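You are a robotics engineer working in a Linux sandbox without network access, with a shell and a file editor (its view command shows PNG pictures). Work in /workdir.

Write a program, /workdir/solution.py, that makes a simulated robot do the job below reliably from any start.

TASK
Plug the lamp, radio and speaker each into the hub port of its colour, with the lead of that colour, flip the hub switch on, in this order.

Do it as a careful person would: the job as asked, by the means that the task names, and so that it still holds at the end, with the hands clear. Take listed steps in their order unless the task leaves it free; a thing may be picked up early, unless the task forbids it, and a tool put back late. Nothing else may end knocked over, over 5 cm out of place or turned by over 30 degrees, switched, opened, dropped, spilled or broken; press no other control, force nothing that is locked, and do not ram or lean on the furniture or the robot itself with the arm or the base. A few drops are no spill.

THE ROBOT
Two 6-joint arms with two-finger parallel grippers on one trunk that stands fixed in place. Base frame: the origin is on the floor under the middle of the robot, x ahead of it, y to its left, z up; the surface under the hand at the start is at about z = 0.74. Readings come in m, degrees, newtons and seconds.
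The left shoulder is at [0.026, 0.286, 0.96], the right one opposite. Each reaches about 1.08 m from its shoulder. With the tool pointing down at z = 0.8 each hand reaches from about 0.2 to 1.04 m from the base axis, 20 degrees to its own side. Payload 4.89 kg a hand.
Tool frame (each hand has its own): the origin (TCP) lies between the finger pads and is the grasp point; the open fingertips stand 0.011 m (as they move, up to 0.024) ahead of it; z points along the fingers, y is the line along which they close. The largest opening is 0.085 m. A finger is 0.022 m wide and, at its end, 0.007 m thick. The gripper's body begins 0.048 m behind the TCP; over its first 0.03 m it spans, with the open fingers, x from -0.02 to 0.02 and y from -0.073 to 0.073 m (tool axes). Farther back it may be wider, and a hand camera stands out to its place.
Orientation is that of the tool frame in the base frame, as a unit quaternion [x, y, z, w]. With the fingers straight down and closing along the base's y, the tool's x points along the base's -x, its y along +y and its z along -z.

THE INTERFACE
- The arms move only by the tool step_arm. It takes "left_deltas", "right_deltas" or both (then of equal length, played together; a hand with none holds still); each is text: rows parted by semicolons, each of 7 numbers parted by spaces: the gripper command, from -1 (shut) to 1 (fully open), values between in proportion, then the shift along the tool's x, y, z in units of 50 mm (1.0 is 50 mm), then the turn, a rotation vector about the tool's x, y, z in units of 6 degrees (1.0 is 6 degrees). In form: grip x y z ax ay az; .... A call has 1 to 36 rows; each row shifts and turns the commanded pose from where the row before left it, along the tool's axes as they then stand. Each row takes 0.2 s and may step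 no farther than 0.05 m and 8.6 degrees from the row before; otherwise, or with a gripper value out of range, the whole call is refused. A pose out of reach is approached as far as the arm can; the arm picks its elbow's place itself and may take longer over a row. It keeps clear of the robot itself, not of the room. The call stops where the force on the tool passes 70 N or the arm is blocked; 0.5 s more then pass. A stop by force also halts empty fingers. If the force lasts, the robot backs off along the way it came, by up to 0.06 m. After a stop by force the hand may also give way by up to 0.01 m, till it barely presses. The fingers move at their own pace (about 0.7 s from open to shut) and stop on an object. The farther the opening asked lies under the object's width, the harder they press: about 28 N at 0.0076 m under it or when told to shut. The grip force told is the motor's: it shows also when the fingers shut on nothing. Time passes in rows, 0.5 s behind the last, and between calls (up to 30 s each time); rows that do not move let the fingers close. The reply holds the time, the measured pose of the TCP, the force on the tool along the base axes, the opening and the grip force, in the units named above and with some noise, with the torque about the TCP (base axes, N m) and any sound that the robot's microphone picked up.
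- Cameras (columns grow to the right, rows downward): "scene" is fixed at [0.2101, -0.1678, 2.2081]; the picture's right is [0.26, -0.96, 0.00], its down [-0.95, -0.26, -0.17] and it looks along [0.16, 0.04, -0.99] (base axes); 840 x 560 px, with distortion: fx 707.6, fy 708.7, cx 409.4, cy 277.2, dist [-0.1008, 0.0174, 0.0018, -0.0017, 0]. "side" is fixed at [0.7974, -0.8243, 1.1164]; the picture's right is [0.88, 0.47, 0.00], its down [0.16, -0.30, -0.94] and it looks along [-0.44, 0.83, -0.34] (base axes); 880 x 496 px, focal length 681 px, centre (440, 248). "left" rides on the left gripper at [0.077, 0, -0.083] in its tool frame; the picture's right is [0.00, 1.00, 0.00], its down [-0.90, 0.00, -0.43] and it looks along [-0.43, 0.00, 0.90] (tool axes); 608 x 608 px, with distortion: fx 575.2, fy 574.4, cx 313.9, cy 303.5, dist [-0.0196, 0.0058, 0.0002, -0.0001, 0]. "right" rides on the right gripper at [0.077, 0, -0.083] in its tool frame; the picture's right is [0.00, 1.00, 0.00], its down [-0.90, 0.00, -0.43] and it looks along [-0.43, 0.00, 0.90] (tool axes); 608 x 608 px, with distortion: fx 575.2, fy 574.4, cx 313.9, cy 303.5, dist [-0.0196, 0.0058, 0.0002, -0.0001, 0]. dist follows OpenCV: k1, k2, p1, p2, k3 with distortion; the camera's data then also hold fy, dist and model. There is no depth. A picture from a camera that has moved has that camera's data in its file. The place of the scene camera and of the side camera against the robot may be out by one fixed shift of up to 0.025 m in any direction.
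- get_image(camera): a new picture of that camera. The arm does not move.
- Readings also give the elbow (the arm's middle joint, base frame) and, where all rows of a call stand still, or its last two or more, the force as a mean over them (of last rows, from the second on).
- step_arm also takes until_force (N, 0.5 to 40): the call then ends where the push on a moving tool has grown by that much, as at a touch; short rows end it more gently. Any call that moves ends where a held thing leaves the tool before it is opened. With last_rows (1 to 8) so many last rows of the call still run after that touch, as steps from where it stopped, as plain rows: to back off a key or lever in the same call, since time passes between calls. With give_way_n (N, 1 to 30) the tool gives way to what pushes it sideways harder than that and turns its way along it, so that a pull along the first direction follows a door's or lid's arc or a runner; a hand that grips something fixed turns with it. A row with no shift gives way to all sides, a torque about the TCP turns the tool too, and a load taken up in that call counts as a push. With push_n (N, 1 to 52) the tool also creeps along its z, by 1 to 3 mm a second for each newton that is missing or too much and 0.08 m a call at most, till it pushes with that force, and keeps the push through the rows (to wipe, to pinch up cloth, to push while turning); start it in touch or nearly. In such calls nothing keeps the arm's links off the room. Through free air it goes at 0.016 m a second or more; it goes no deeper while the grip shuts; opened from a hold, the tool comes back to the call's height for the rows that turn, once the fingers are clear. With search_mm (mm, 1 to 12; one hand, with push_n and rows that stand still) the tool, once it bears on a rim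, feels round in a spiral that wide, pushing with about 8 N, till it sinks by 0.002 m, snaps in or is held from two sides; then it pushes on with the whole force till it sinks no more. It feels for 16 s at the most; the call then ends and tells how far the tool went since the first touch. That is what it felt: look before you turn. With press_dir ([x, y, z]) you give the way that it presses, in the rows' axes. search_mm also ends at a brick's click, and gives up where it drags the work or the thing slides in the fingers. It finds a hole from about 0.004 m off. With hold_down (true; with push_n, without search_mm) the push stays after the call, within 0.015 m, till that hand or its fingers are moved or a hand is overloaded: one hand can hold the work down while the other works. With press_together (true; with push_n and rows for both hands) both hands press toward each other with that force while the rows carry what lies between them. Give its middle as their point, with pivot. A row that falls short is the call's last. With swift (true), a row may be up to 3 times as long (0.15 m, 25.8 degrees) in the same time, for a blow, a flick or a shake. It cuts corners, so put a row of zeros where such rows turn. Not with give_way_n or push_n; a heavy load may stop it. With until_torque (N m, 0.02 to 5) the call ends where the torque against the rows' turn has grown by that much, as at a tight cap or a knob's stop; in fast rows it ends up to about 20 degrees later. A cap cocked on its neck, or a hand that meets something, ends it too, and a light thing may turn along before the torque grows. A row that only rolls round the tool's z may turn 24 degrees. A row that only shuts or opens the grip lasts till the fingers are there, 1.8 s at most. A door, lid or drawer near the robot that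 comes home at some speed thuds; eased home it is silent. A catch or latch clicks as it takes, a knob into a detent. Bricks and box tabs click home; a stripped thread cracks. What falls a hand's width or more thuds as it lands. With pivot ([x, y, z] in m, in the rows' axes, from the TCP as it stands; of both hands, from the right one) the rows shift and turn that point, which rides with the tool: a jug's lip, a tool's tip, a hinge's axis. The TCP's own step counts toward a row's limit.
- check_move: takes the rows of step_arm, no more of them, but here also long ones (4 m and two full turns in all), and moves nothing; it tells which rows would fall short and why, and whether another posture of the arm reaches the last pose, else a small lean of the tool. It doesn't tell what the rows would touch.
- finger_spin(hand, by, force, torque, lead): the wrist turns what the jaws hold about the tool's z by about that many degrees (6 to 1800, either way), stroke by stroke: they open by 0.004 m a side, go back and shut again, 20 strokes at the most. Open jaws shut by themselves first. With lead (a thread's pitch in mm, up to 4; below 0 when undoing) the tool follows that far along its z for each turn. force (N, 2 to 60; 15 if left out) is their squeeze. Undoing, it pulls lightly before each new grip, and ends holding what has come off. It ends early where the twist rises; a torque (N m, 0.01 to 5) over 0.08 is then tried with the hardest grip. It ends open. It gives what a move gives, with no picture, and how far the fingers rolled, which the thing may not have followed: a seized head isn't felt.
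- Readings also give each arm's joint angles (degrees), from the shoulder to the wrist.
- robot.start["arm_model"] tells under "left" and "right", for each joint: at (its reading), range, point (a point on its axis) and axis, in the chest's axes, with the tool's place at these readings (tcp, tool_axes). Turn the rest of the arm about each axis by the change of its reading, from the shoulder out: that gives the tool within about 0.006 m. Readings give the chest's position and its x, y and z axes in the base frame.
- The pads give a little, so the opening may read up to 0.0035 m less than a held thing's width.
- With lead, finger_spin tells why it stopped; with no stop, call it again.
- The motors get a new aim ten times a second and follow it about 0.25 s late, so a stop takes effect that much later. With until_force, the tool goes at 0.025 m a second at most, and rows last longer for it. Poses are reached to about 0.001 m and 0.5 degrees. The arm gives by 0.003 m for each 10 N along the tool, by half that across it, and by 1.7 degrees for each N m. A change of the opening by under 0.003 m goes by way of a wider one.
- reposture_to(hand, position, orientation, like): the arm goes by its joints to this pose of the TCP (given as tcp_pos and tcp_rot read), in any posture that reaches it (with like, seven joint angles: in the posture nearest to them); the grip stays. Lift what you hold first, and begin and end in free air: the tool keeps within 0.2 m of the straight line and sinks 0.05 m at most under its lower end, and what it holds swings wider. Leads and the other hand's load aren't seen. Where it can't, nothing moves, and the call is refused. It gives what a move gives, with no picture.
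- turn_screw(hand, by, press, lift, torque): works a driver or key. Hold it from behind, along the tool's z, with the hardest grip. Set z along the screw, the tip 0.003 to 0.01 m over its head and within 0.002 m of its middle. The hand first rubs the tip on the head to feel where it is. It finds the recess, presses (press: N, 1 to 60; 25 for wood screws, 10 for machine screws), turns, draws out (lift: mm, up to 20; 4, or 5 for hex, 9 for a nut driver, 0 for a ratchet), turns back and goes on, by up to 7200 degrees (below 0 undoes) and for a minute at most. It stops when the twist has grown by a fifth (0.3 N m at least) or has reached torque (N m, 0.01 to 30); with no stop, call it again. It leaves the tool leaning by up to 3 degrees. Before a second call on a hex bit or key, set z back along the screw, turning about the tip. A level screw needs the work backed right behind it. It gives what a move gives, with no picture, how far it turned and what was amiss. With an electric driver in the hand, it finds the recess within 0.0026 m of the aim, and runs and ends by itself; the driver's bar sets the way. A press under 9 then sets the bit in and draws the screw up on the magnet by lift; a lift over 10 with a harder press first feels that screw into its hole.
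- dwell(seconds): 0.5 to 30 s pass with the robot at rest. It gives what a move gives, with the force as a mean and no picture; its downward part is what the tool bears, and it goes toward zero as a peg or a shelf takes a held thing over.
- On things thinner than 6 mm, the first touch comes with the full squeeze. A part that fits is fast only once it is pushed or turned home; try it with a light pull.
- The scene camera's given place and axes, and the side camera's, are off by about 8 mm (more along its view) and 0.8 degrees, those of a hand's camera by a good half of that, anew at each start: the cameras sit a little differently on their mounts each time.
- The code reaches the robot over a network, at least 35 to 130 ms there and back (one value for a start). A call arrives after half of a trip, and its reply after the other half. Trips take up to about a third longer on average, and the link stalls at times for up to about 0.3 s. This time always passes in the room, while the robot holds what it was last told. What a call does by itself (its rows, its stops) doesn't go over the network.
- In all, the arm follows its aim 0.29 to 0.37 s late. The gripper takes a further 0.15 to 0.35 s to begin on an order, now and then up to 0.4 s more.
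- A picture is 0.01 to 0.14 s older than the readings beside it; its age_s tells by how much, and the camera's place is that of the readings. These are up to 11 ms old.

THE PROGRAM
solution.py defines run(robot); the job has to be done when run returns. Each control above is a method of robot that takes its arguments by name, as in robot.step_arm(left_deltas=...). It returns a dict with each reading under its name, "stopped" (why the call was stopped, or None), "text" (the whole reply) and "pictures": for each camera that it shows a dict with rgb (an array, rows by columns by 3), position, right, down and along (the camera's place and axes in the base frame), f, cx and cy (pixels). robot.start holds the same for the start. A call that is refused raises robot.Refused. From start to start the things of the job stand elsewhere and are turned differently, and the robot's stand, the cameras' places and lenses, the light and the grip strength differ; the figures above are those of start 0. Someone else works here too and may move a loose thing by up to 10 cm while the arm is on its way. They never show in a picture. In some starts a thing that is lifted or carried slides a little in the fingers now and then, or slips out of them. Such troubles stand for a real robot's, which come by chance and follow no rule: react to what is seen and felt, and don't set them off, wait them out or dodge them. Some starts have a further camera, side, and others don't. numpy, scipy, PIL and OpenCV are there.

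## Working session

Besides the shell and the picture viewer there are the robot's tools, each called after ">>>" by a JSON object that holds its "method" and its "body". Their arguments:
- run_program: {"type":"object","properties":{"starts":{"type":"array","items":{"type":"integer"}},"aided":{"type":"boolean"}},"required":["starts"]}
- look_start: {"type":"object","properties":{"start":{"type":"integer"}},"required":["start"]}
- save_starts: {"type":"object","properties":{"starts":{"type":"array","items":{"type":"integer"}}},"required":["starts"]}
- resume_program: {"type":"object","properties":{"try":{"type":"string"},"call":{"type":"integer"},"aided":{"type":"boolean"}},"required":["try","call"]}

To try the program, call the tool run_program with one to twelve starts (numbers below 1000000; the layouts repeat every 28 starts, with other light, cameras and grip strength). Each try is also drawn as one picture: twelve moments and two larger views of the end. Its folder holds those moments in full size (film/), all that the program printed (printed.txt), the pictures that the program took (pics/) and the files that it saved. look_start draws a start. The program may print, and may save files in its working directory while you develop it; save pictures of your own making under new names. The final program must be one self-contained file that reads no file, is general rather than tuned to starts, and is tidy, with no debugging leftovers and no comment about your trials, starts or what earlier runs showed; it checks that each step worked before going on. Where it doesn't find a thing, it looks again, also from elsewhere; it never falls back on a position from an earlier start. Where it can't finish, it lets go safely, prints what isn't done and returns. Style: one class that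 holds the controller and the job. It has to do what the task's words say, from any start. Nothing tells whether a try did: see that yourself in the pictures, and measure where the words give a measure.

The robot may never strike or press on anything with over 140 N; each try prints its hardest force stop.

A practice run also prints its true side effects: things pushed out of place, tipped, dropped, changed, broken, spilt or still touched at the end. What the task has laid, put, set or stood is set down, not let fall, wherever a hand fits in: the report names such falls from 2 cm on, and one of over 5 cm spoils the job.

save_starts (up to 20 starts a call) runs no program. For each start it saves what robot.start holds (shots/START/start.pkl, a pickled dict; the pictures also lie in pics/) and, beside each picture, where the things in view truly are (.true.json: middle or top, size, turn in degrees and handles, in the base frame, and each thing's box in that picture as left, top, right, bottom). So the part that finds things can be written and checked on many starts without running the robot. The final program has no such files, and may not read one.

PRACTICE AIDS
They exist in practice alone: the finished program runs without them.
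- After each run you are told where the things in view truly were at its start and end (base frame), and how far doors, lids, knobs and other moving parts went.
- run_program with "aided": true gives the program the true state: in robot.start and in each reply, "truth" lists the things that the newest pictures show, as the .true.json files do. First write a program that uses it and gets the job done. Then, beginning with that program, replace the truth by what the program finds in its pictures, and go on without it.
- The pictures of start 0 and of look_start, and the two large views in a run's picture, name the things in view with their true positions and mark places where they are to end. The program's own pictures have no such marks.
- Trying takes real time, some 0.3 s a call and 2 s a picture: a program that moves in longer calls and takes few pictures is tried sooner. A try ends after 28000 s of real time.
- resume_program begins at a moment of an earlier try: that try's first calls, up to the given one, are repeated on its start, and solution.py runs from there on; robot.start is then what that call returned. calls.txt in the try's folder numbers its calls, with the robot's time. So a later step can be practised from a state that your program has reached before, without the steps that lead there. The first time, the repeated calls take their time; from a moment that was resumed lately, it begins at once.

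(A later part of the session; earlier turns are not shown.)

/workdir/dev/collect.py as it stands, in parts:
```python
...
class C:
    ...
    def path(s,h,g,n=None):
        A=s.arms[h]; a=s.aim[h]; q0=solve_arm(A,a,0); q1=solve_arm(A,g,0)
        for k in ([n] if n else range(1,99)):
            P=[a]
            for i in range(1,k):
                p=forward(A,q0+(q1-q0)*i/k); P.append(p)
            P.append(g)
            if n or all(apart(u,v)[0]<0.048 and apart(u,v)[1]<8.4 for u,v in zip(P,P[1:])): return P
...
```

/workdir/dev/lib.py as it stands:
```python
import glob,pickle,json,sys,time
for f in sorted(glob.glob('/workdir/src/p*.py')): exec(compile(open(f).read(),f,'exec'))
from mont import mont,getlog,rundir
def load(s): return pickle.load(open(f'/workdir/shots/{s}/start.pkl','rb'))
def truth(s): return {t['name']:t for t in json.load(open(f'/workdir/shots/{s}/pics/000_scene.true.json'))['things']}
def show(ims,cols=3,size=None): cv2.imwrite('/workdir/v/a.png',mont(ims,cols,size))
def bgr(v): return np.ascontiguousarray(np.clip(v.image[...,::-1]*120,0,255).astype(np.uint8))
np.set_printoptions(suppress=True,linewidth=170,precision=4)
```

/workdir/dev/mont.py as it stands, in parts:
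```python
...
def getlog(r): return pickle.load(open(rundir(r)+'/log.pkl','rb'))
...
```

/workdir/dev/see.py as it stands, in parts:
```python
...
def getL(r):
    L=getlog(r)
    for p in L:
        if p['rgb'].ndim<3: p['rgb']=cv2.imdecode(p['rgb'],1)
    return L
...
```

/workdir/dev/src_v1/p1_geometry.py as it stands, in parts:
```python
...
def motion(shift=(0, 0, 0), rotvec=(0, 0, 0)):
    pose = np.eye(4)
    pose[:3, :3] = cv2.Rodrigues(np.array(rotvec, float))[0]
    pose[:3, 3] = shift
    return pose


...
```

View /workdir/v/a.png

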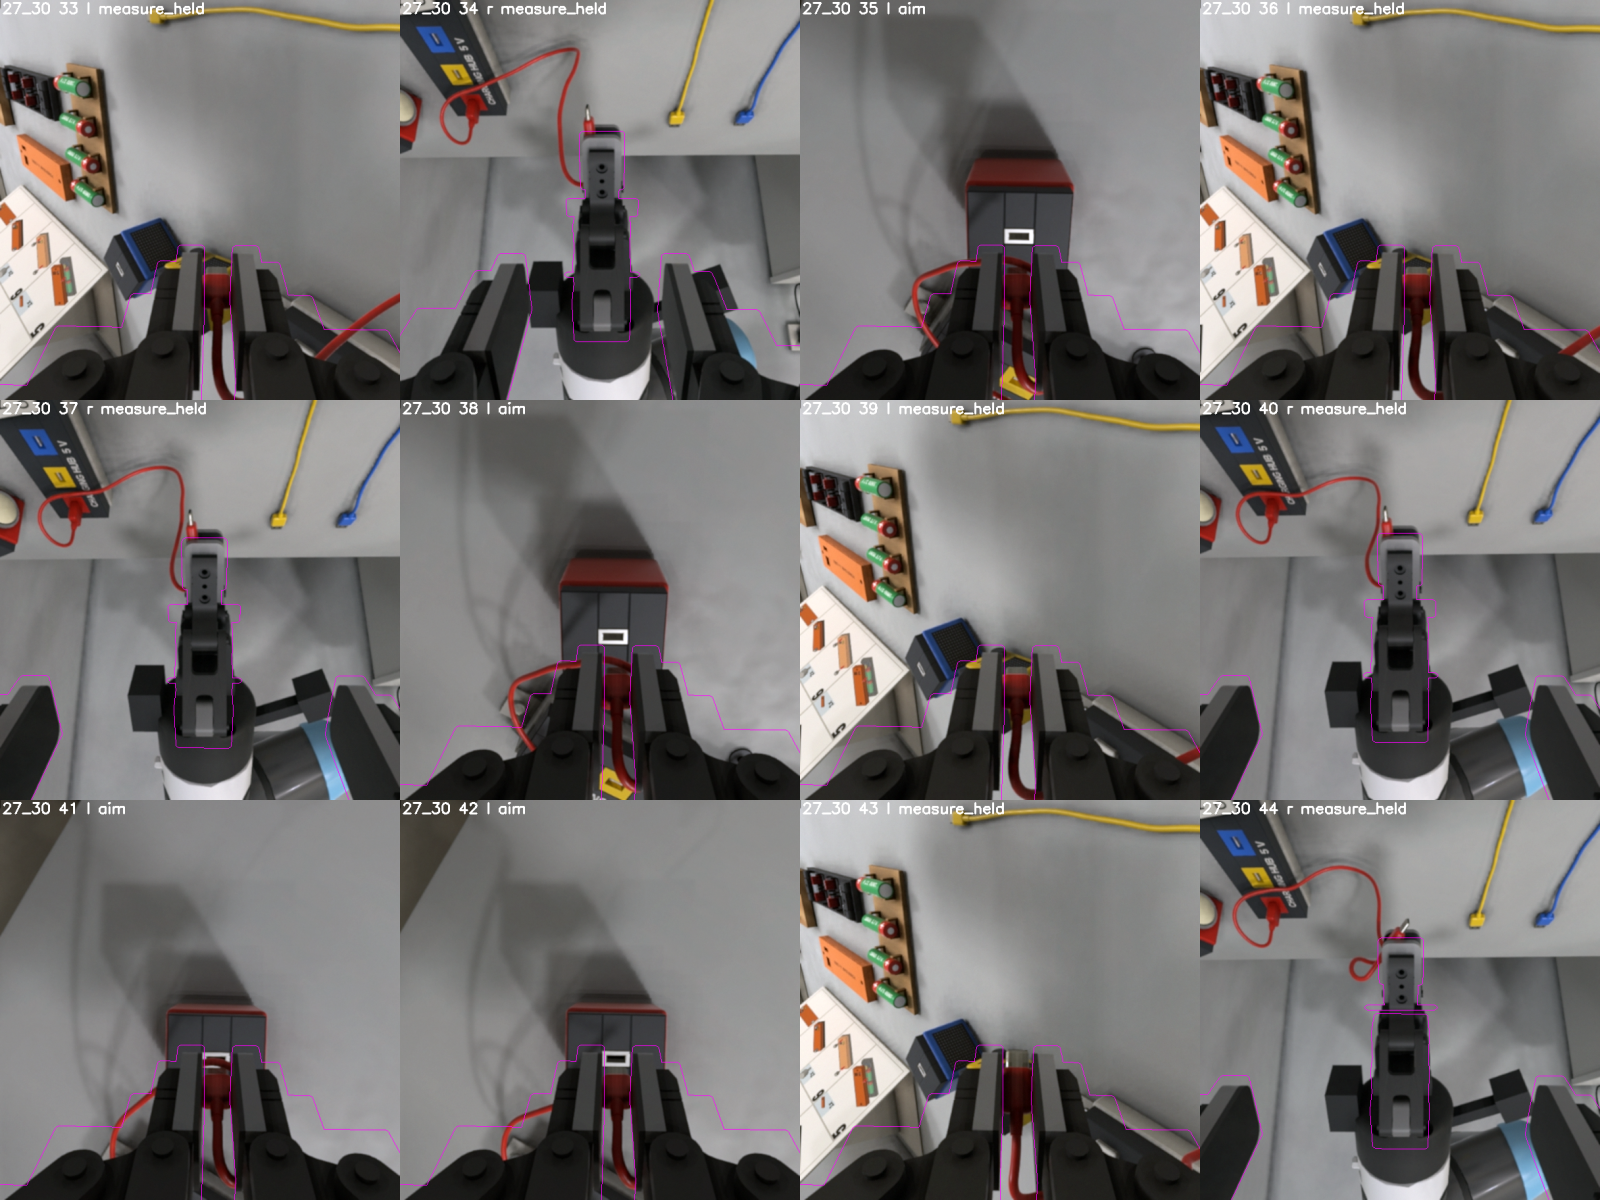

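```bash
cd /workdir && cat src/p4_plugs.py && cd dev && python3 - <<'E'
from see import *
L=getL('27_30')
print(L[40]['truth']['red lead usb-c plug'])
E
ls /workdir/dev
```

```text
# ---------------------------------------------------------------- plugs

def plug_parts(kind):
    """Body, strain relief and shell of a plug, each as points and a radius round their hull."""
    plug = PLUGS[kind]
    x, y, length = plug.body[0] / 2 - ROUNDING, plug.body[1] / 2 - ROUNDING, plug.body[2]
    body = box_corners((-x, -y, ROUNDING - length), (x, y, -ROUNDING))
    relief = np.array([[0, 0, -length], [0, 0, -length - 0.014]])
    x, y = plug.shell[0] / 2, plug.shell[1] / 2
    return (body, ROUNDING), (relief, plug.relief), (box_corners((-x, -y, 0), (x, y, plug.shell[2])), 0.0)


def body_middle(kind, pose):
    return place(pose, (0, 0, -PLUGS[kind].body[2] / 2))


def pixels_per_metre(view, point):
    return view.focal[0] / max(place(inverse(view.pose), point)[2], 0.02)


def part_distances(view, kind, pose, pixels):
    """How far these pixels lie outside the outline of each part of a plug, in pixels."""
    scale, distances = pixels_per_metre(view, pose[:3, 3]), []
    for points, radius in plug_parts(kind):
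        corners = project(view, place(pose, points))
        sides = corners[1:] - corners[0]
        sides = sides[:, ::-1] * [1, -1] / (np.linalg.norm(sides, axis=1)[:, None] + 1e-9)
        ways = np.vstack([sides, -sides, COMPASS]).T
        distances.append((pixels @ ways - (corners @ ways).max(0)).max(1) - radius * scale)
    return distances


def colour_distance(view, kind, pose, pixels):
    """How far these pixels lie outside the coloured part of a plug, of which the shell may hide some."""
    body, relief, shell = part_distances(view, kind, pose, pixels)
    if place(inverse(pose), view.pose[:3, 3])[2] > 0:
        body = np.maximum(body, -shell)
    return np.minimum(body, relief)


def hidden(view, colour):
    """Pixels where something else may hide this colour."""
    if colour not in view.hidden:
        others = np.any([mask for name, mask in view.masks.items() if name != colour], axis=0)
        view.hidden[colour] = view.blind | grown(others, 3)
    return view.hidden[colour]


def colour_outline(view, colour):
    """The pixels along the outlines of everything in this colour."""
    if colour not in view.outlines:
        lines, _ = cv2.findContours(closed(view.masks[colour], 1).astype(np.uint8), cv2.RETR_LIST, cv2.CHAIN_APPROX_NONE)
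        pixels = np.vstack([line[:, 0] for line in lines] + [np.zeros((0, 2), int)])
        inside = np.all((pixels > 1) & (pixels < np.array(view.value.shape[::-1]) - 2), axis=1)
        view.outlines[colour] = pixels[inside & ~hidden(view, colour)[pixels[:, 1], pixels[:, 0]]].astype(float)
    return view.outlines[colour]


def key_on_plug(view, colour, kind, pose):
    """Mask the colour by how strong it is on this plug, which sheen or shade may have changed."""
    strength = cv2.GaussianBlur(tint(view, colour), (0, 0), 0.7)
    body = outline_mask(view, [place(pose, plug_parts(kind)[0][0])]) & ~view.blind
    if body.any():
        others = [mask for name, mask in view.masks.items() if name != colour]
        level = max(0.5 * np.percentile(strength[body], 60), 0.06)
        view.masks[colour] = (strength > level) & (view.saturation > 0.22) & ~np.any(others, axis=0)
        view.outlines.pop(colour, None)


def fit_plug(views, colour, kind, guess, across, spread):
    """The pose whose outline fits the pictures best.

    `spread` is how far the guess may be off: in mm square to `across`, along it and along the plug,
    then in degrees about these three axes.
    """
    spread = np.r_[np.array(spread[:3]) / 1000, np.radians(spread[3:])]
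    middle = frame(body_middle(kind, guess), guess[:3, 2], np.cross(across, guess[:3, 2]))
    offset = inverse(middle) @ guess

    def unpack(x):
        return middle @ motion(x[:3] * spread[:3], x[3:6] * spread[3:]) @ offset

    def misses(x, outlines, soft):
        pose = unpack(x)
        miss = np.concatenate([colour_distance(view, kind, pose, pixels) for view, pixels in zip(views, outlines)])
        miss -= 0.6 * x[6]
        return np.r_[np.sign(miss) * soft * np.sqrt(np.log1p((miss / soft) ** 2)), 2 * x]

    x = np.zeros(7)
    for reach, soft in ((0.006, 5.0), (0.0025, 2.0), (0.001, 1.0)):
        outlines, pose = [], unpack(x)
        for view in views:
            pixels, scale = colour_outline(view, colour), pixels_per_metre(view, pose[:3, 3])
            pixels = pixels[part_distances(view, kind, pose, pixels)[0] < 0.006 * scale]
            outlines.append(pixels[np.abs(colour_distance(view, kind, pose, pixels)) < reach * scale + 1.5])
        x = least_squares(misses, x, args=(outlines, soft), max_nfev=6, xtol=1e-3, ftol=1e-3).x
    return unpack(x)


def plug_match(view, colour, kind, pose):
    """From 0 to 1, how well the colour fills the plug's outline and keeps out of its surroundings."""
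    scale = pixels_per_metre(view, pose[:3, 3])
    middle = project(view, body_middle(kind, pose))
    pixels = middle + level_grid(np.zeros(3), 0.017, 0.0007)[..., :2].reshape(-1, 2) * scale
    seen = sample(hidden(view, colour), pixels, 1.0) < 0.5
    filled = sample(view.masks[colour], pixels) > 0.5
    body = part_distances(view, kind, pose, pixels)[0]
    distance = colour_distance(view, kind, pose, pixels)
    inside, near = (distance < -0.7) & (body < 0.006 * scale), (distance > 0.7) & (body < 0.003 * scale + 1)
    if np.sum(inside & seen) < 0.25 * np.sum(inside):
        return 0.0
    return np.sum(filled & inside & seen) / np.sum((inside | near & filled) & seen)


def lying_plug(kind, middle, toward, table, on_edge=False):
    """The pose of a plug that lies on a level with the middle of its body here."""
    thick, wide, long = PLUGS[kind].body
    origin = np.array([middle[0], middle[1], table + (wide if on_edge else thick) / 2]) + heading(toward) * long / 2
    return frame(origin, heading(toward), heading(toward + 90) if on_edge else UP)


def mean_match(views, colour, kind, pose):
    return np.mean([plug_match(view, colour, kind, pose) for view in views])


def fit_lying(views, colour, kind, guess, level):
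    """A plug's pose on a level: flat on it, unless a tilted, rolled or raised one fits clearly better."""
    across, free, match = np.cross(guess[:3, 2], UP), guess, 0.0
    for roll in (0.0, 0.9, -0.9):
        fit = fit_plug(views, colour, kind, guess @ motion(rotvec=(0, 0, roll)), across, (2, 4, 4, 15, 8, 15))
        match, free = max((match, free), (mean_match(views, colour, kind, fit), fit), key=lambda pair: pair[0])
        if match > 0.92:
            break
    flat = lying_plug(kind, body_middle(kind, free), bearing(free[:3, 2]), level, abs(free[2, 0]) < 0.7)
    flat = fit_plug(views, colour, kind, flat, across, (0.1, 4, 4, 15, 0.3, 0.3))
    return flat if mean_match(views, colour, kind, flat) > match - 0.025 else free


def fit_held(views, colour, kind, guess, across):
    """A plug's pose between the pads; if it is not near the guess, it is sought where it may have slid."""
    for view in views:
        key_on_plug(view, colour, kind, guess)
    middle, sideways = body_middle(kind, guess), np.cross(across, guess[:3, 2])
    slides = [(0, 0, 0), (4, 3, 0), (-4, 3, 0), (4, -3, 0), (-4, -3, 0), (0, 0, 25), (0, 0, -25)]
    best, match = guess, mean_match(views, colour, kind, guess) + 0.03
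    for x, z, pitch in slides:
        slid = motion(middle + (sideways * x + guess[:3, 2] * z) / 1000, across * np.radians(pitch))
        fit = fit_plug(views, colour, kind, slid @ shifted(guess, -middle), across, (3, 0.6, 3, 1.5, 12, 1.5))
        fit = fit_plug(views, colour, kind, fit, across, (2, 0.6, 2, 1.5, 8, 1.5))
        score = mean_match(views, colour, kind, fit)
        if score > match:
            best, match = fit, score
        if match > 0.88:
            break
    return best


def between_pads(plug, flat):
    """A plug's pose in the tool frame, once the pads have centred it and turned it flat or on edge."""
    axis, sign = plug[:3, 2] * [1, 0, 1], np.copysign([0, 1, 0], plug[1, int(flat)])
    return frame(plug[:3, 3] * [1, 0, 1], axis, np.cross(sign, axis) if flat else sign)


def is_across(plug, way):
    """Whether a plug's width, rather than its thickness, lies along this direction."""
    return bool(abs(plug[:3, 1] @ way) > abs(plug[:3, 0] @ way))


def lies_flat(plug):
    return abs(plug[2, 1]) < 0.5


def find_plugs(view, colour, table, ignore):
    """All plugs of this colour that lie in view, the best match first."""
    scale = level_scale(view, table)
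    mask = view.masks[colour] & ~ignore
    mask = closed(mask, max(1, 0.0008 * scale)) | closed(mask, 0.003 * scale) & hidden(view, colour) & ~view.blind
    found = []
    for blob in blobs(opened(mask, 0.0026 * scale), 10):
        spots = on_level(view, np.argwhere(blob)[:, ::-1], table + 0.004)
        size = cv2.minAreaRect(spots[:, :2].astype(np.float32))[1]
        if min(size) > 0.028 or max(size) < 0.008 or max(size) > 0.07:
            continue
        depth = cv2.distanceTransform(blob.astype(np.uint8), cv2.DIST_L2, 3)[blob]
        middle = spots[depth > 0.8 * depth.max()].mean(0)
        tails = mask & grown(blob, 0.006 * scale) & ~grown(blob, 0.0015 * scale)
        guesses = []
        for tail in sorted(blobs(tails, 4), key=np.sum)[-3:]:
            toward = bearing(middle - on_level(view, [np.argwhere(tail).mean(0)[::-1]], table + 0.004)[0])
            for kind, on_edge in product(PLUGS, (False, True)):
                pose = lying_plug(kind, middle, toward, table, on_edge)
                guesses.append(SimpleNamespace(kind=kind, pose=pose, match=plug_match(view, colour, kind, pose)))
        fits = [guess for guess in sorted(guesses, key=lambda guess: -guess.match)[:3] if guess.match > 0.55]
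        for fit in fits:
            fit.pose = fit_plug([view], colour, fit.kind, fit.pose, np.cross(fit.pose[:3, 2], UP), (1, 4, 4, 15, 4, 8))
            fit.match = plug_match(view, colour, fit.kind, fit.pose) - 0.03 * abs(fit.pose[2, 1])
        if fits:
            found.append(max(fits, key=lambda fit: fit.match))
    return sorted(found, key=lambda fit: -fit.match)


def cable_spots(mask, scale):
    """Pixels every few mm along a cable, each with the cable's direction in the picture."""
    thin = mask & ~grown(opened(mask, 0.0032 * scale), 0.004 * scale)
    pixels, spots = np.argwhere(thin)[:, ::-1].astype(float), []
    free = np.ones(len(pixels), bool)
    while free.any():
        distance = np.linalg.norm(pixels - pixels[np.argmax(free)], axis=1)
        free &= distance > 0.005 * scale
        near = pixels[distance < 0.009 * scale]
        if len(near) > 8:
            extent, axes = np.linalg.eigh(np.cov(near.T))
            if extent[1] > max(5 * extent[0], (0.003 * scale) ** 2):
                spots.append((near.mean(0), axes[:, 1]))
    return spots


{'name': 'red lead usb-c plug', 'centre': [0.633, -0.096, 0.861], 'size': [0.011, 0.006, 0.029], 'yaw': -90.0, 'tilt': 49, 'foot_top_z': [0.847, 0.875]}
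base.py
cal.py
collect.py
e1.py
e2.py
e3.py
e4.py
ed.py
harness.py
held.pkl
kin.py
lay.py
lib.py
lint.py
mk.py
mk.sh
mont.py
o1
o2
off.py
see.py
sheet.py
sheet2.py
src_v1
t1.py
t10.py
t11.py
t12.py
t13.py
t14.py
t15.py
t16.py
t17.py
t18.py
t19.py
t2.py
t20.py
t21.py
t22.py
t23.py
t24.py
t25.py
t3.py
t4.py
t5.py
t6.py
t7.py
t8.py
t9.py
tr.sh
try_fit.py
util.py
x1.py
x_hook.py
x_lift.py
x_push.py
x_radio.py
x_sort.py
x_stop.py
x_tip.py
x_tol.py
```

```bash
cd /workdir && python3 dev/see.py 27_30:33,34,36,37,39,40,43,44+27_41:31,32,75,76 4 400 z; cat src/p0_head.py src/p2_pictures.py
```

```text
"""Plug the lamp, the radio and the speaker into a USB hub, then switch the hub on."""
from functools import lru_cache
from itertools import product
from types import SimpleNamespace

import cv2
import numpy as np
from scipy.interpolate import interp1d
from scipy.ndimage import binary_fill_holes, gaussian_filter1d
from scipy.optimize import least_squares
from scipy.spatial.distance import cdist
from scipy.spatial.transform import Rotation, Slerp

UP = np.array([0.0, 0.0, 1.0])
COMPASS = np.array([[np.cos(a), np.sin(a)] for a in np.linspace(0, 2 * np.pi, 48, endpoint=False)])
HANDS = ("left", "right")
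MAX_OPENING = 0.085
HAND_BOXES = [((-0.020, -0.040, -0.100), (0.020, 0.040, -0.048)),
              ((-0.060, -0.040, -0.160), (0.045, 0.040, -0.080)),
              ((0.058, -0.020, -0.125), (0.105, 0.020, -0.072))]

COLOURS = {"red": SimpleNamespace(hue=1, spread=13, saturation=0.42, mix=(1.0, -0.8, -0.2)),
           "yellow": SimpleNamespace(hue=47, spread=9, saturation=0.5, mix=(0.4, 0.6, -1.0)),
           "blue": SimpleNamespace(hue=220, spread=15, saturation=0.42, mix=(-0.8, -0.2, 1.0))}

# The hub's frame lies on its top, in the middle port; y runs toward the red port.
PORTS = {"red": 0.04, "yellow": 0.0, "blue": -0.04}
PATCH = (0.00885, 0.01285)
HUB_HEIGHT = 0.030
SWITCH = -0.080
ROCKER = ((-0.0136, -0.0081, 0.001), (0.0136, 0.0081, 0.0053))
ROCKER_TILT = np.radians(12)
HUB_BOXES = [((-0.025, -0.104, -0.03), (0.025, 0.064, 0.0)),
             ((-0.013, -0.128, -0.03), (0.013, 0.088, -0.023)),
             ((0.024, -0.090, -0.03), (0.054, -0.070, -0.010)),
             ((-0.014, SWITCH - 0.009, 0.0), (0.014, SWITCH + 0.009, 0.008))]

# A plug's frame lies in the front face of its body; z runs toward its tip, y across its width.
PLUGS = {"A": SimpleNamespace(body=(0.0080, 0.0152, 0.0180), shell=(0.0045, 0.0120, 0.0115), relief=0.0024),
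         "C": SimpleNamespace(body=(0.0060, 0.0107, 0.0155), shell=(0.0025, 0.0080, 0.0068), relief=0.0021)}
ROUNDING = 0.0018
CABLE_RADIUS = 0.00175

# A device's frame lies in the socket on its top; y runs along the socket.
DEVICES = {"red": SimpleNamespace(name="lamp", height=0.060),
           "yellow": SimpleNamespace(name="radio", height=0.052),
           "blue": SimpleNamespace(name="speaker", height=0.058)}
SOCKET_RIM = (0.0039, 0.0069)
DEVICE_HALF = (0.030, 0.029)

# In the hub's frame: where to look from high above, and where the leads are laid out side by side.
OVERVIEWS = [(-0.09, 0.09), (-0.09, -0.15), (0.09, 0.09), (0.09, -0.17), (-0.23, 0.08), (-0.23, -0.15), (-0.07, -0.32)]
LANES = {"red": -0.125, "yellow": -0.2, "blue": -0.275}
LANE_ENDS = {"A": 0.12, "C": -0.265}
LEAD_LENGTH = 0.385
# The way of a hand that lays a hanging lead down: how far before and above its end, in lengths of the lead.
LAYING_ARC = [(1.06, 1.18), (1.03, 1.0), (0.63, 0.82), (0.3, 0.55), (0.1, 0.25)]

# Where a hand that has passed a plug on goes to look at it, in its tool frame.
WATCHING = (-0.04, 0.0, -0.12)
PARKED = {"left": (0.42, 0.46, 1.05), "right": (0.42, -0.46, 1.05)}
OTHER = {"left": "right", "right": "left"}


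# ---------------------------------------------------------------- pictures

def make_view(picture, pose=None):
    """A picture with its camera, scaled so that the grey table comes out neutral and about 1."""
    rgb = picture["rgb"].astype(np.float32)
    pixels = rgb[::4, ::4].reshape(-1, 3) + 1
    pixels = pixels[pixels.max(1) > 0.6 * np.percentile(pixels.max(1), 85)]
    greyness = pixels[:, 2] / pixels[:, 0]
    grey = pixels[(greyness > 0.5) & (greyness < 1.25) & (pixels[:, 1] < 1.2 * pixels[:, 0])]
    grey = grey if len(grey) > 200 else pixels
    greyness = grey[:, 2] / grey[:, 0]
    white = np.median(grey[greyness >= 0.93 * np.percentile(greyness, 80)], axis=0)
    image = (rgb / white).astype(np.float32)
    hue, saturation, value = cv2.split(cv2.cvtColor(cv2.GaussianBlur(image, (0, 0), 0.7), cv2.COLOR_RGB2HSV))
    masks = {name: (np.abs((hue - c.hue + 180) % 360 - 180) < c.spread) & (saturation > c.saturation)
             & (value * saturation > 0.16) for name, c in COLOURS.items()}
    if pose is None:
        pose = frame(picture["position"], picture["along"], picture["right"])
    return SimpleNamespace(
        image=image, masks=masks, value=value, saturation=saturation, pose=pose,
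        focal=np.array([picture["f"], picture.get("fy", picture["f"])]),
        centre=np.array([picture["cx"], picture["cy"]]),
        dist=np.array(picture.get("dist", np.zeros(5)), float), blind=np.zeros(value.shape, bool),
        hidden={}, outlines={})


def project(view, points, pose=None):
    local = place(inverse(view.pose if pose is None else pose), points)
    depth = np.maximum(local[..., 2], 1e-3)
    x, y = np.clip(local[..., 0] / depth, -1.5, 1.5), np.clip(local[..., 1] / depth, -1.5, 1.5)
    k1, k2, p1, p2, k3 = view.dist
    r2 = x * x + y * y
    radial = 1 + r2 * (k1 + r2 * (k2 + r2 * k3))
    bent = [x * radial + 2 * p1 * x * y + p2 * (r2 + 2 * x * x), y * radial + p1 * (r2 + 2 * y * y) + 2 * p2 * x * y]
    return np.stack(bent, -1) * view.focal + view.centre


def rays(view, pixels):
    flat = ((np.asarray(pixels, float) - view.centre) / view.focal).reshape(-1, 1, 2)
    flat = cv2.undistortPoints(flat, np.eye(3), view.dist).reshape(-1, 2)
    return np.column_stack([flat, np.ones(len(flat))]) @ view.pose[:3, :3].T


def on_level(view, pixels, height):
    """Where the rays through these pixels meet a level plane."""
    ray, eye = rays(view, pixels), view.pose[:3, 3]
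    return eye + ray * ((height - eye[2]) / np.minimum(ray[:, 2], -1e-3))[:, None]


def level_scale(view, height):
    """Pixels per metre on a level plane, in the middle of the picture."""
    return view.focal[0] * -view.pose[2, 2] / (view.pose[2, 3] - height)


def sample(layer, pixels, outside=0.0):
    """Interpolated values of a picture layer at any array of pixels."""
    pixels = np.asarray(pixels, np.float32)
    grid = pixels if pixels.ndim == 3 else pixels.reshape(-1, 1, 2)
    values = cv2.remap(layer.astype(np.float32), grid, None, cv2.INTER_LINEAR, borderValue=(outside,) * 3)
    return values.reshape(pixels.shape[:-1] + layer.shape[2:])


def level_grid(centre, half, step):
    """Points of a level square; the first index runs along x, the second along y."""
    span = np.arange(-half, half + step / 2, step)
    return np.stack(np.meshgrid(span, span, [0.0], indexing="ij"), -1)[:, :, 0] + centre


def outline_mask(view, solids, nearer_than=np.inf):
    """The pixels that convex solids cover."""
    mask = np.zeros(view.value.shape, np.uint8)
    for points in solids:
        depth = place(inverse(view.pose), points)[:, 2]
        points = points[(depth > 0.015) & (depth < nearer_than)]
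        if len(points) > 2:
            cv2.fillConvexPoly(mask, cv2.convexHull(np.round(project(view, points)).astype(np.int32)), 1)
    return mask > 0


def disc(radius):
    return cv2.getStructuringElement(cv2.MORPH_ELLIPSE, (2 * int(round(radius)) + 1,) * 2)


def grown(mask, radius):
    return cv2.dilate(mask.astype(np.uint8), disc(radius)) > 0


def opened(mask, radius):
    return cv2.morphologyEx(mask.astype(np.uint8), cv2.MORPH_OPEN, disc(radius)) > 0


def closed(mask, radius):
    return cv2.morphologyEx(mask.astype(np.uint8), cv2.MORPH_CLOSE, disc(radius)) > 0


def blobs(mask, least=1):
    count, labels, stats, _ = cv2.connectedComponentsWithStats(mask.astype(np.uint8))
    return [labels == i for i in range(1, count) if stats[i, cv2.CC_STAT_AREA] >= least]


def tint(view, colour):
    """How strongly each pixel shows this colour; any grey gives zero."""
    return view.image @ np.array(COLOURS[colour].mix, np.float32)


def coloured(view):
    """Pixels of any strong colour."""
    return (view.saturation > 0.4) & (view.saturation * view.value > 0.15) & ~view.blind


def find_edges(layer, pixels, normals, reach, least):
    """Along each outward normal, how far off the layer falls most steeply, and whether it falls clearly."""
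    steps = np.arange(-reach - 3, reach + 3.01, 0.5)
    profile = sample(layer, pixels[:, None] + steps[None, :, None] * normals[:, None])
    slope = -gaussian_filter1d(profile, 1.6, axis=1, order=1)
    rows, inner = np.arange(len(pixels)), slice(6, len(steps) - 6)
    best = 6 + np.argmax(slope[:, inner] * (1 - 0.3 * (steps[inner] / reach) ** 2), axis=1)
    before, peak, after = slope[rows, best - 1], slope[rows, best], slope[rows, best + 1]
    nudge = np.clip((before - after) / (2 * np.minimum(before - 2 * peak + after, -1e-9)), -1, 1)
    inside, outside = profile[rows, best - 5], profile[rows, best + 5]
    return steps[best] + 0.5 * nudge, (inside - outside > least) & (outside < 0.6 * inside)


def rim_points(half_x, half_y, each=12):
    """Points on the sides of a level rectangle and their outward directions."""
    along = np.linspace(-0.75, 0.75, each)[:, None]
    sides = np.array([[1, 0, 0], [0, 1, 0], [-1, 0, 0], [0, -1, 0]], float)
    points = [(out + along * np.cross(UP, out)) * [half_x, half_y, 0] for out in sides]
    return np.vstack(points), np.repeat(sides, each, axis=0)


def rim_edges(view, layer, points, outward, reach, least):
    """Measured edge pixels for the rim of a level shape, their normals and which of them are good."""
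    pixels = project(view, points)
    tangent = project(view, points + 1e-4 * np.cross(UP, outward)) - pixels
    normals = tangent[:, ::-1] * [1, -1] / np.linalg.norm(tangent, axis=1)[:, None]
    normals *= np.sign(np.sum(normals * (project(view, points + 1e-4 * outward) - pixels), axis=1))[:, None]
    offset, good = find_edges(layer, pixels, normals, reach, least)
    return pixels + offset[:, None] * normals, normals, good & (sample(view.blind, pixels, 1.0) < 0.1)
```

View /workdir/v/a.png

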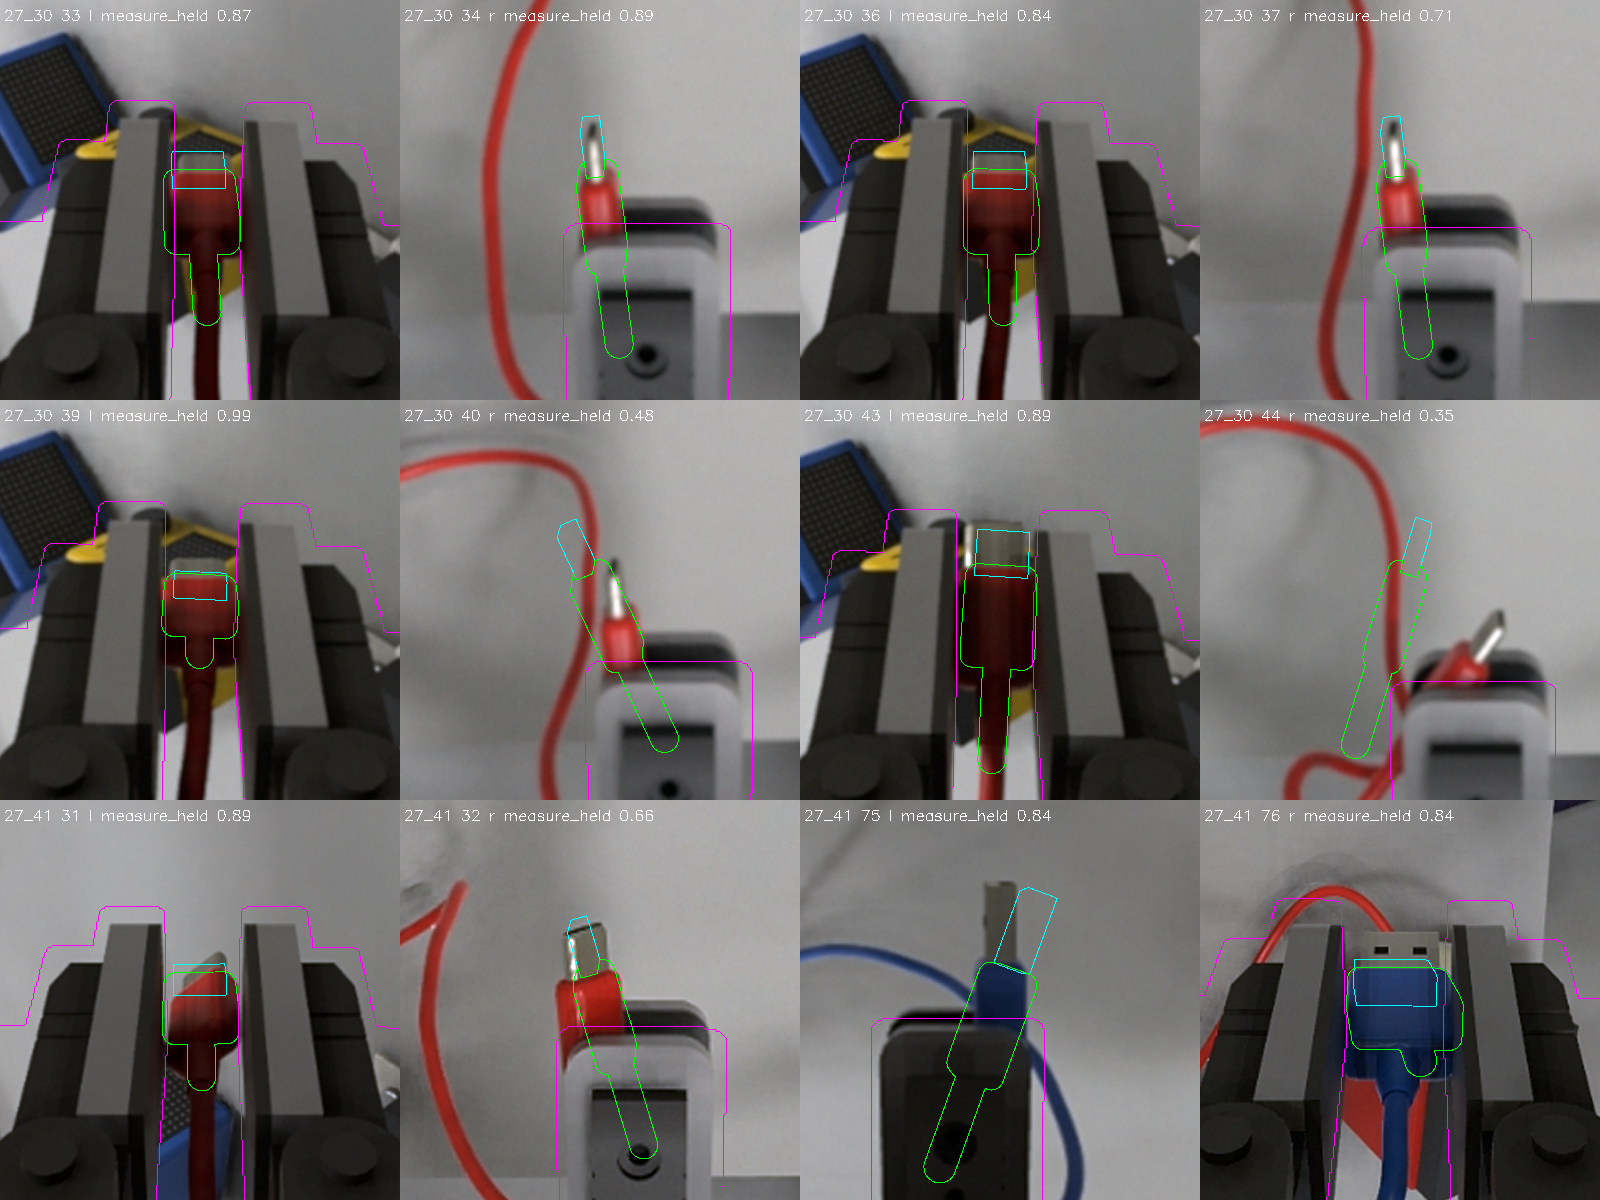

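```bash
cd /workdir/dev && cat ../src/p1_geometry.py | sed -n 1,185p | grep -A12 -E "^def (fingertip|hand_parts|hand_points|finger)" | head -80; cat > coll2.py <<'E'
from see import *
import re,os
out=[]
for d in sorted(glob.glob('/workdir/runs/0[2-9]*_start*')):
    n=int(d.split('/')[-1][:3]); r='%d_%s'%(n,d.split('start')[1])
    if n<21 or not os.path.exists(d+'/log.pkl'): continue
    L=getlog(r); c=0
    def tool(p,h): return motion(p['read'][h+'_tcp_pos'],Rotation.from_quat(p['read'][h+'_tcp_rot']).as_rotvec())
    for i,p in enumerate(L):
        if 'prior' not in p: continue
        col,k,pose,h=p['prior']; name=f'{col} lead usb-{k.lower()} plug'
        if p['tag']=='measure_held' and p['cam']=='left' and i+1<len(L):
            q=L[i+1]; nxt=L[i+2] if i+2<len(L) and L[i+2]['tag']=='aim' and 'prior' in L[i+2] else None
            keep=lambda p:{a:p[a] for a in p if a not in('truth','read','fits')}
            t=p['truth'].get(name) or q['truth'].get(name)
            out.append(dict(run=r,i=i,colour=col,kind=k,prior=pose,hand=h,tool=tool(p,h),width=p['read'][h+'_gripper_width'],pics=[keep(p),keep(q)],truth=t,
                 old=p['fits'][-1][2] if p['fits'] else None, aim=nxt and dict(pic=keep(nxt),tool=tool(nxt,h),truth=nxt['truth'].get(name)))); c+=1
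    print(r,c,end='; ')
pickle.dump(out,open('held2.pkl','wb')); print(len(out))
E
python3 coll2.py
```

```text
def fingertip(opening):
    """How far the fingertips stand ahead of the TCP; they swing on links."""
    link = 0.0573
    return 0.0243 - link + np.sqrt(link ** 2 - (opening / 2 - 0.005) ** 2)


def finger_boxes(opening):
    """Pads, their backs and the links of both fingers, as (low, high) in the tool frame."""
    half, tip = opening / 2, fingertip(opening)
    parts = [(0.011, 0.0, 0.007, 0.0375, 0.0), (0.008, 0.007, 0.0135, 0.0375, 0.005),
             (0.019, 0.0, 0.016, 0.060, 0.034), (0.014, 0.016, 0.033, 0.060, 0.040),
             (0.014, 0.020, 0.045, 0.080, 0.056), (0.014, 0.030, 0.057, 0.100, 0.072)]
    boxes = []
    for (wide, inner, outer, rear, front), sign in product(parts, (-1, 1)):
        ys = sorted((sign * (half + inner), sign * min(half + outer, 0.075)))
        boxes.append(((-wide, ys[0], tip - rear), (wide, ys[1], tip - front)))
    return boxes


--
def hand_parts(millimetres):
    """For each part of the gripper, its camera and the wrist, points all over it in the tool frame."""
    parts = []
    for low, high in finger_boxes(millimetres / 1000) + HAND_BOXES:
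        spacing = 0.004 if high[2] > 0 else 0.009
        grid = [np.linspace(a, b, int((b - a) / spacing) + 2) for a, b in zip(low, high)]
        block = np.stack(np.meshgrid(*grid), -1).reshape(-1, 3)
        parts.append(block[np.any(np.isclose(block, low) | np.isclose(block, high), axis=1)])
    return parts


def hand_points(opening):
    return np.vstack(hand_parts(round(opening * 1000)))


def row_text(start, end, opening):
    """One row of step_arm."""
    step = inverse(start) @ end
    numbers = [2 * opening / MAX_OPENING - 1, *step[:3, 3] / 0.05, *np.degrees(rotvec_of(step)) / 6]
    return " ".join(f"{number:.5f}" for number in numbers)


21_4 0; 22_13 13; 22_19 12; 22_3 14; 22_4 12; 23_0 4; 23_13 3; 24_13 0; 25_53 0; 25_54 0; 26_53 0; 26_54 0; 27_29 13; 27_30 21; 27_41 19; 27_82 12; 123
```

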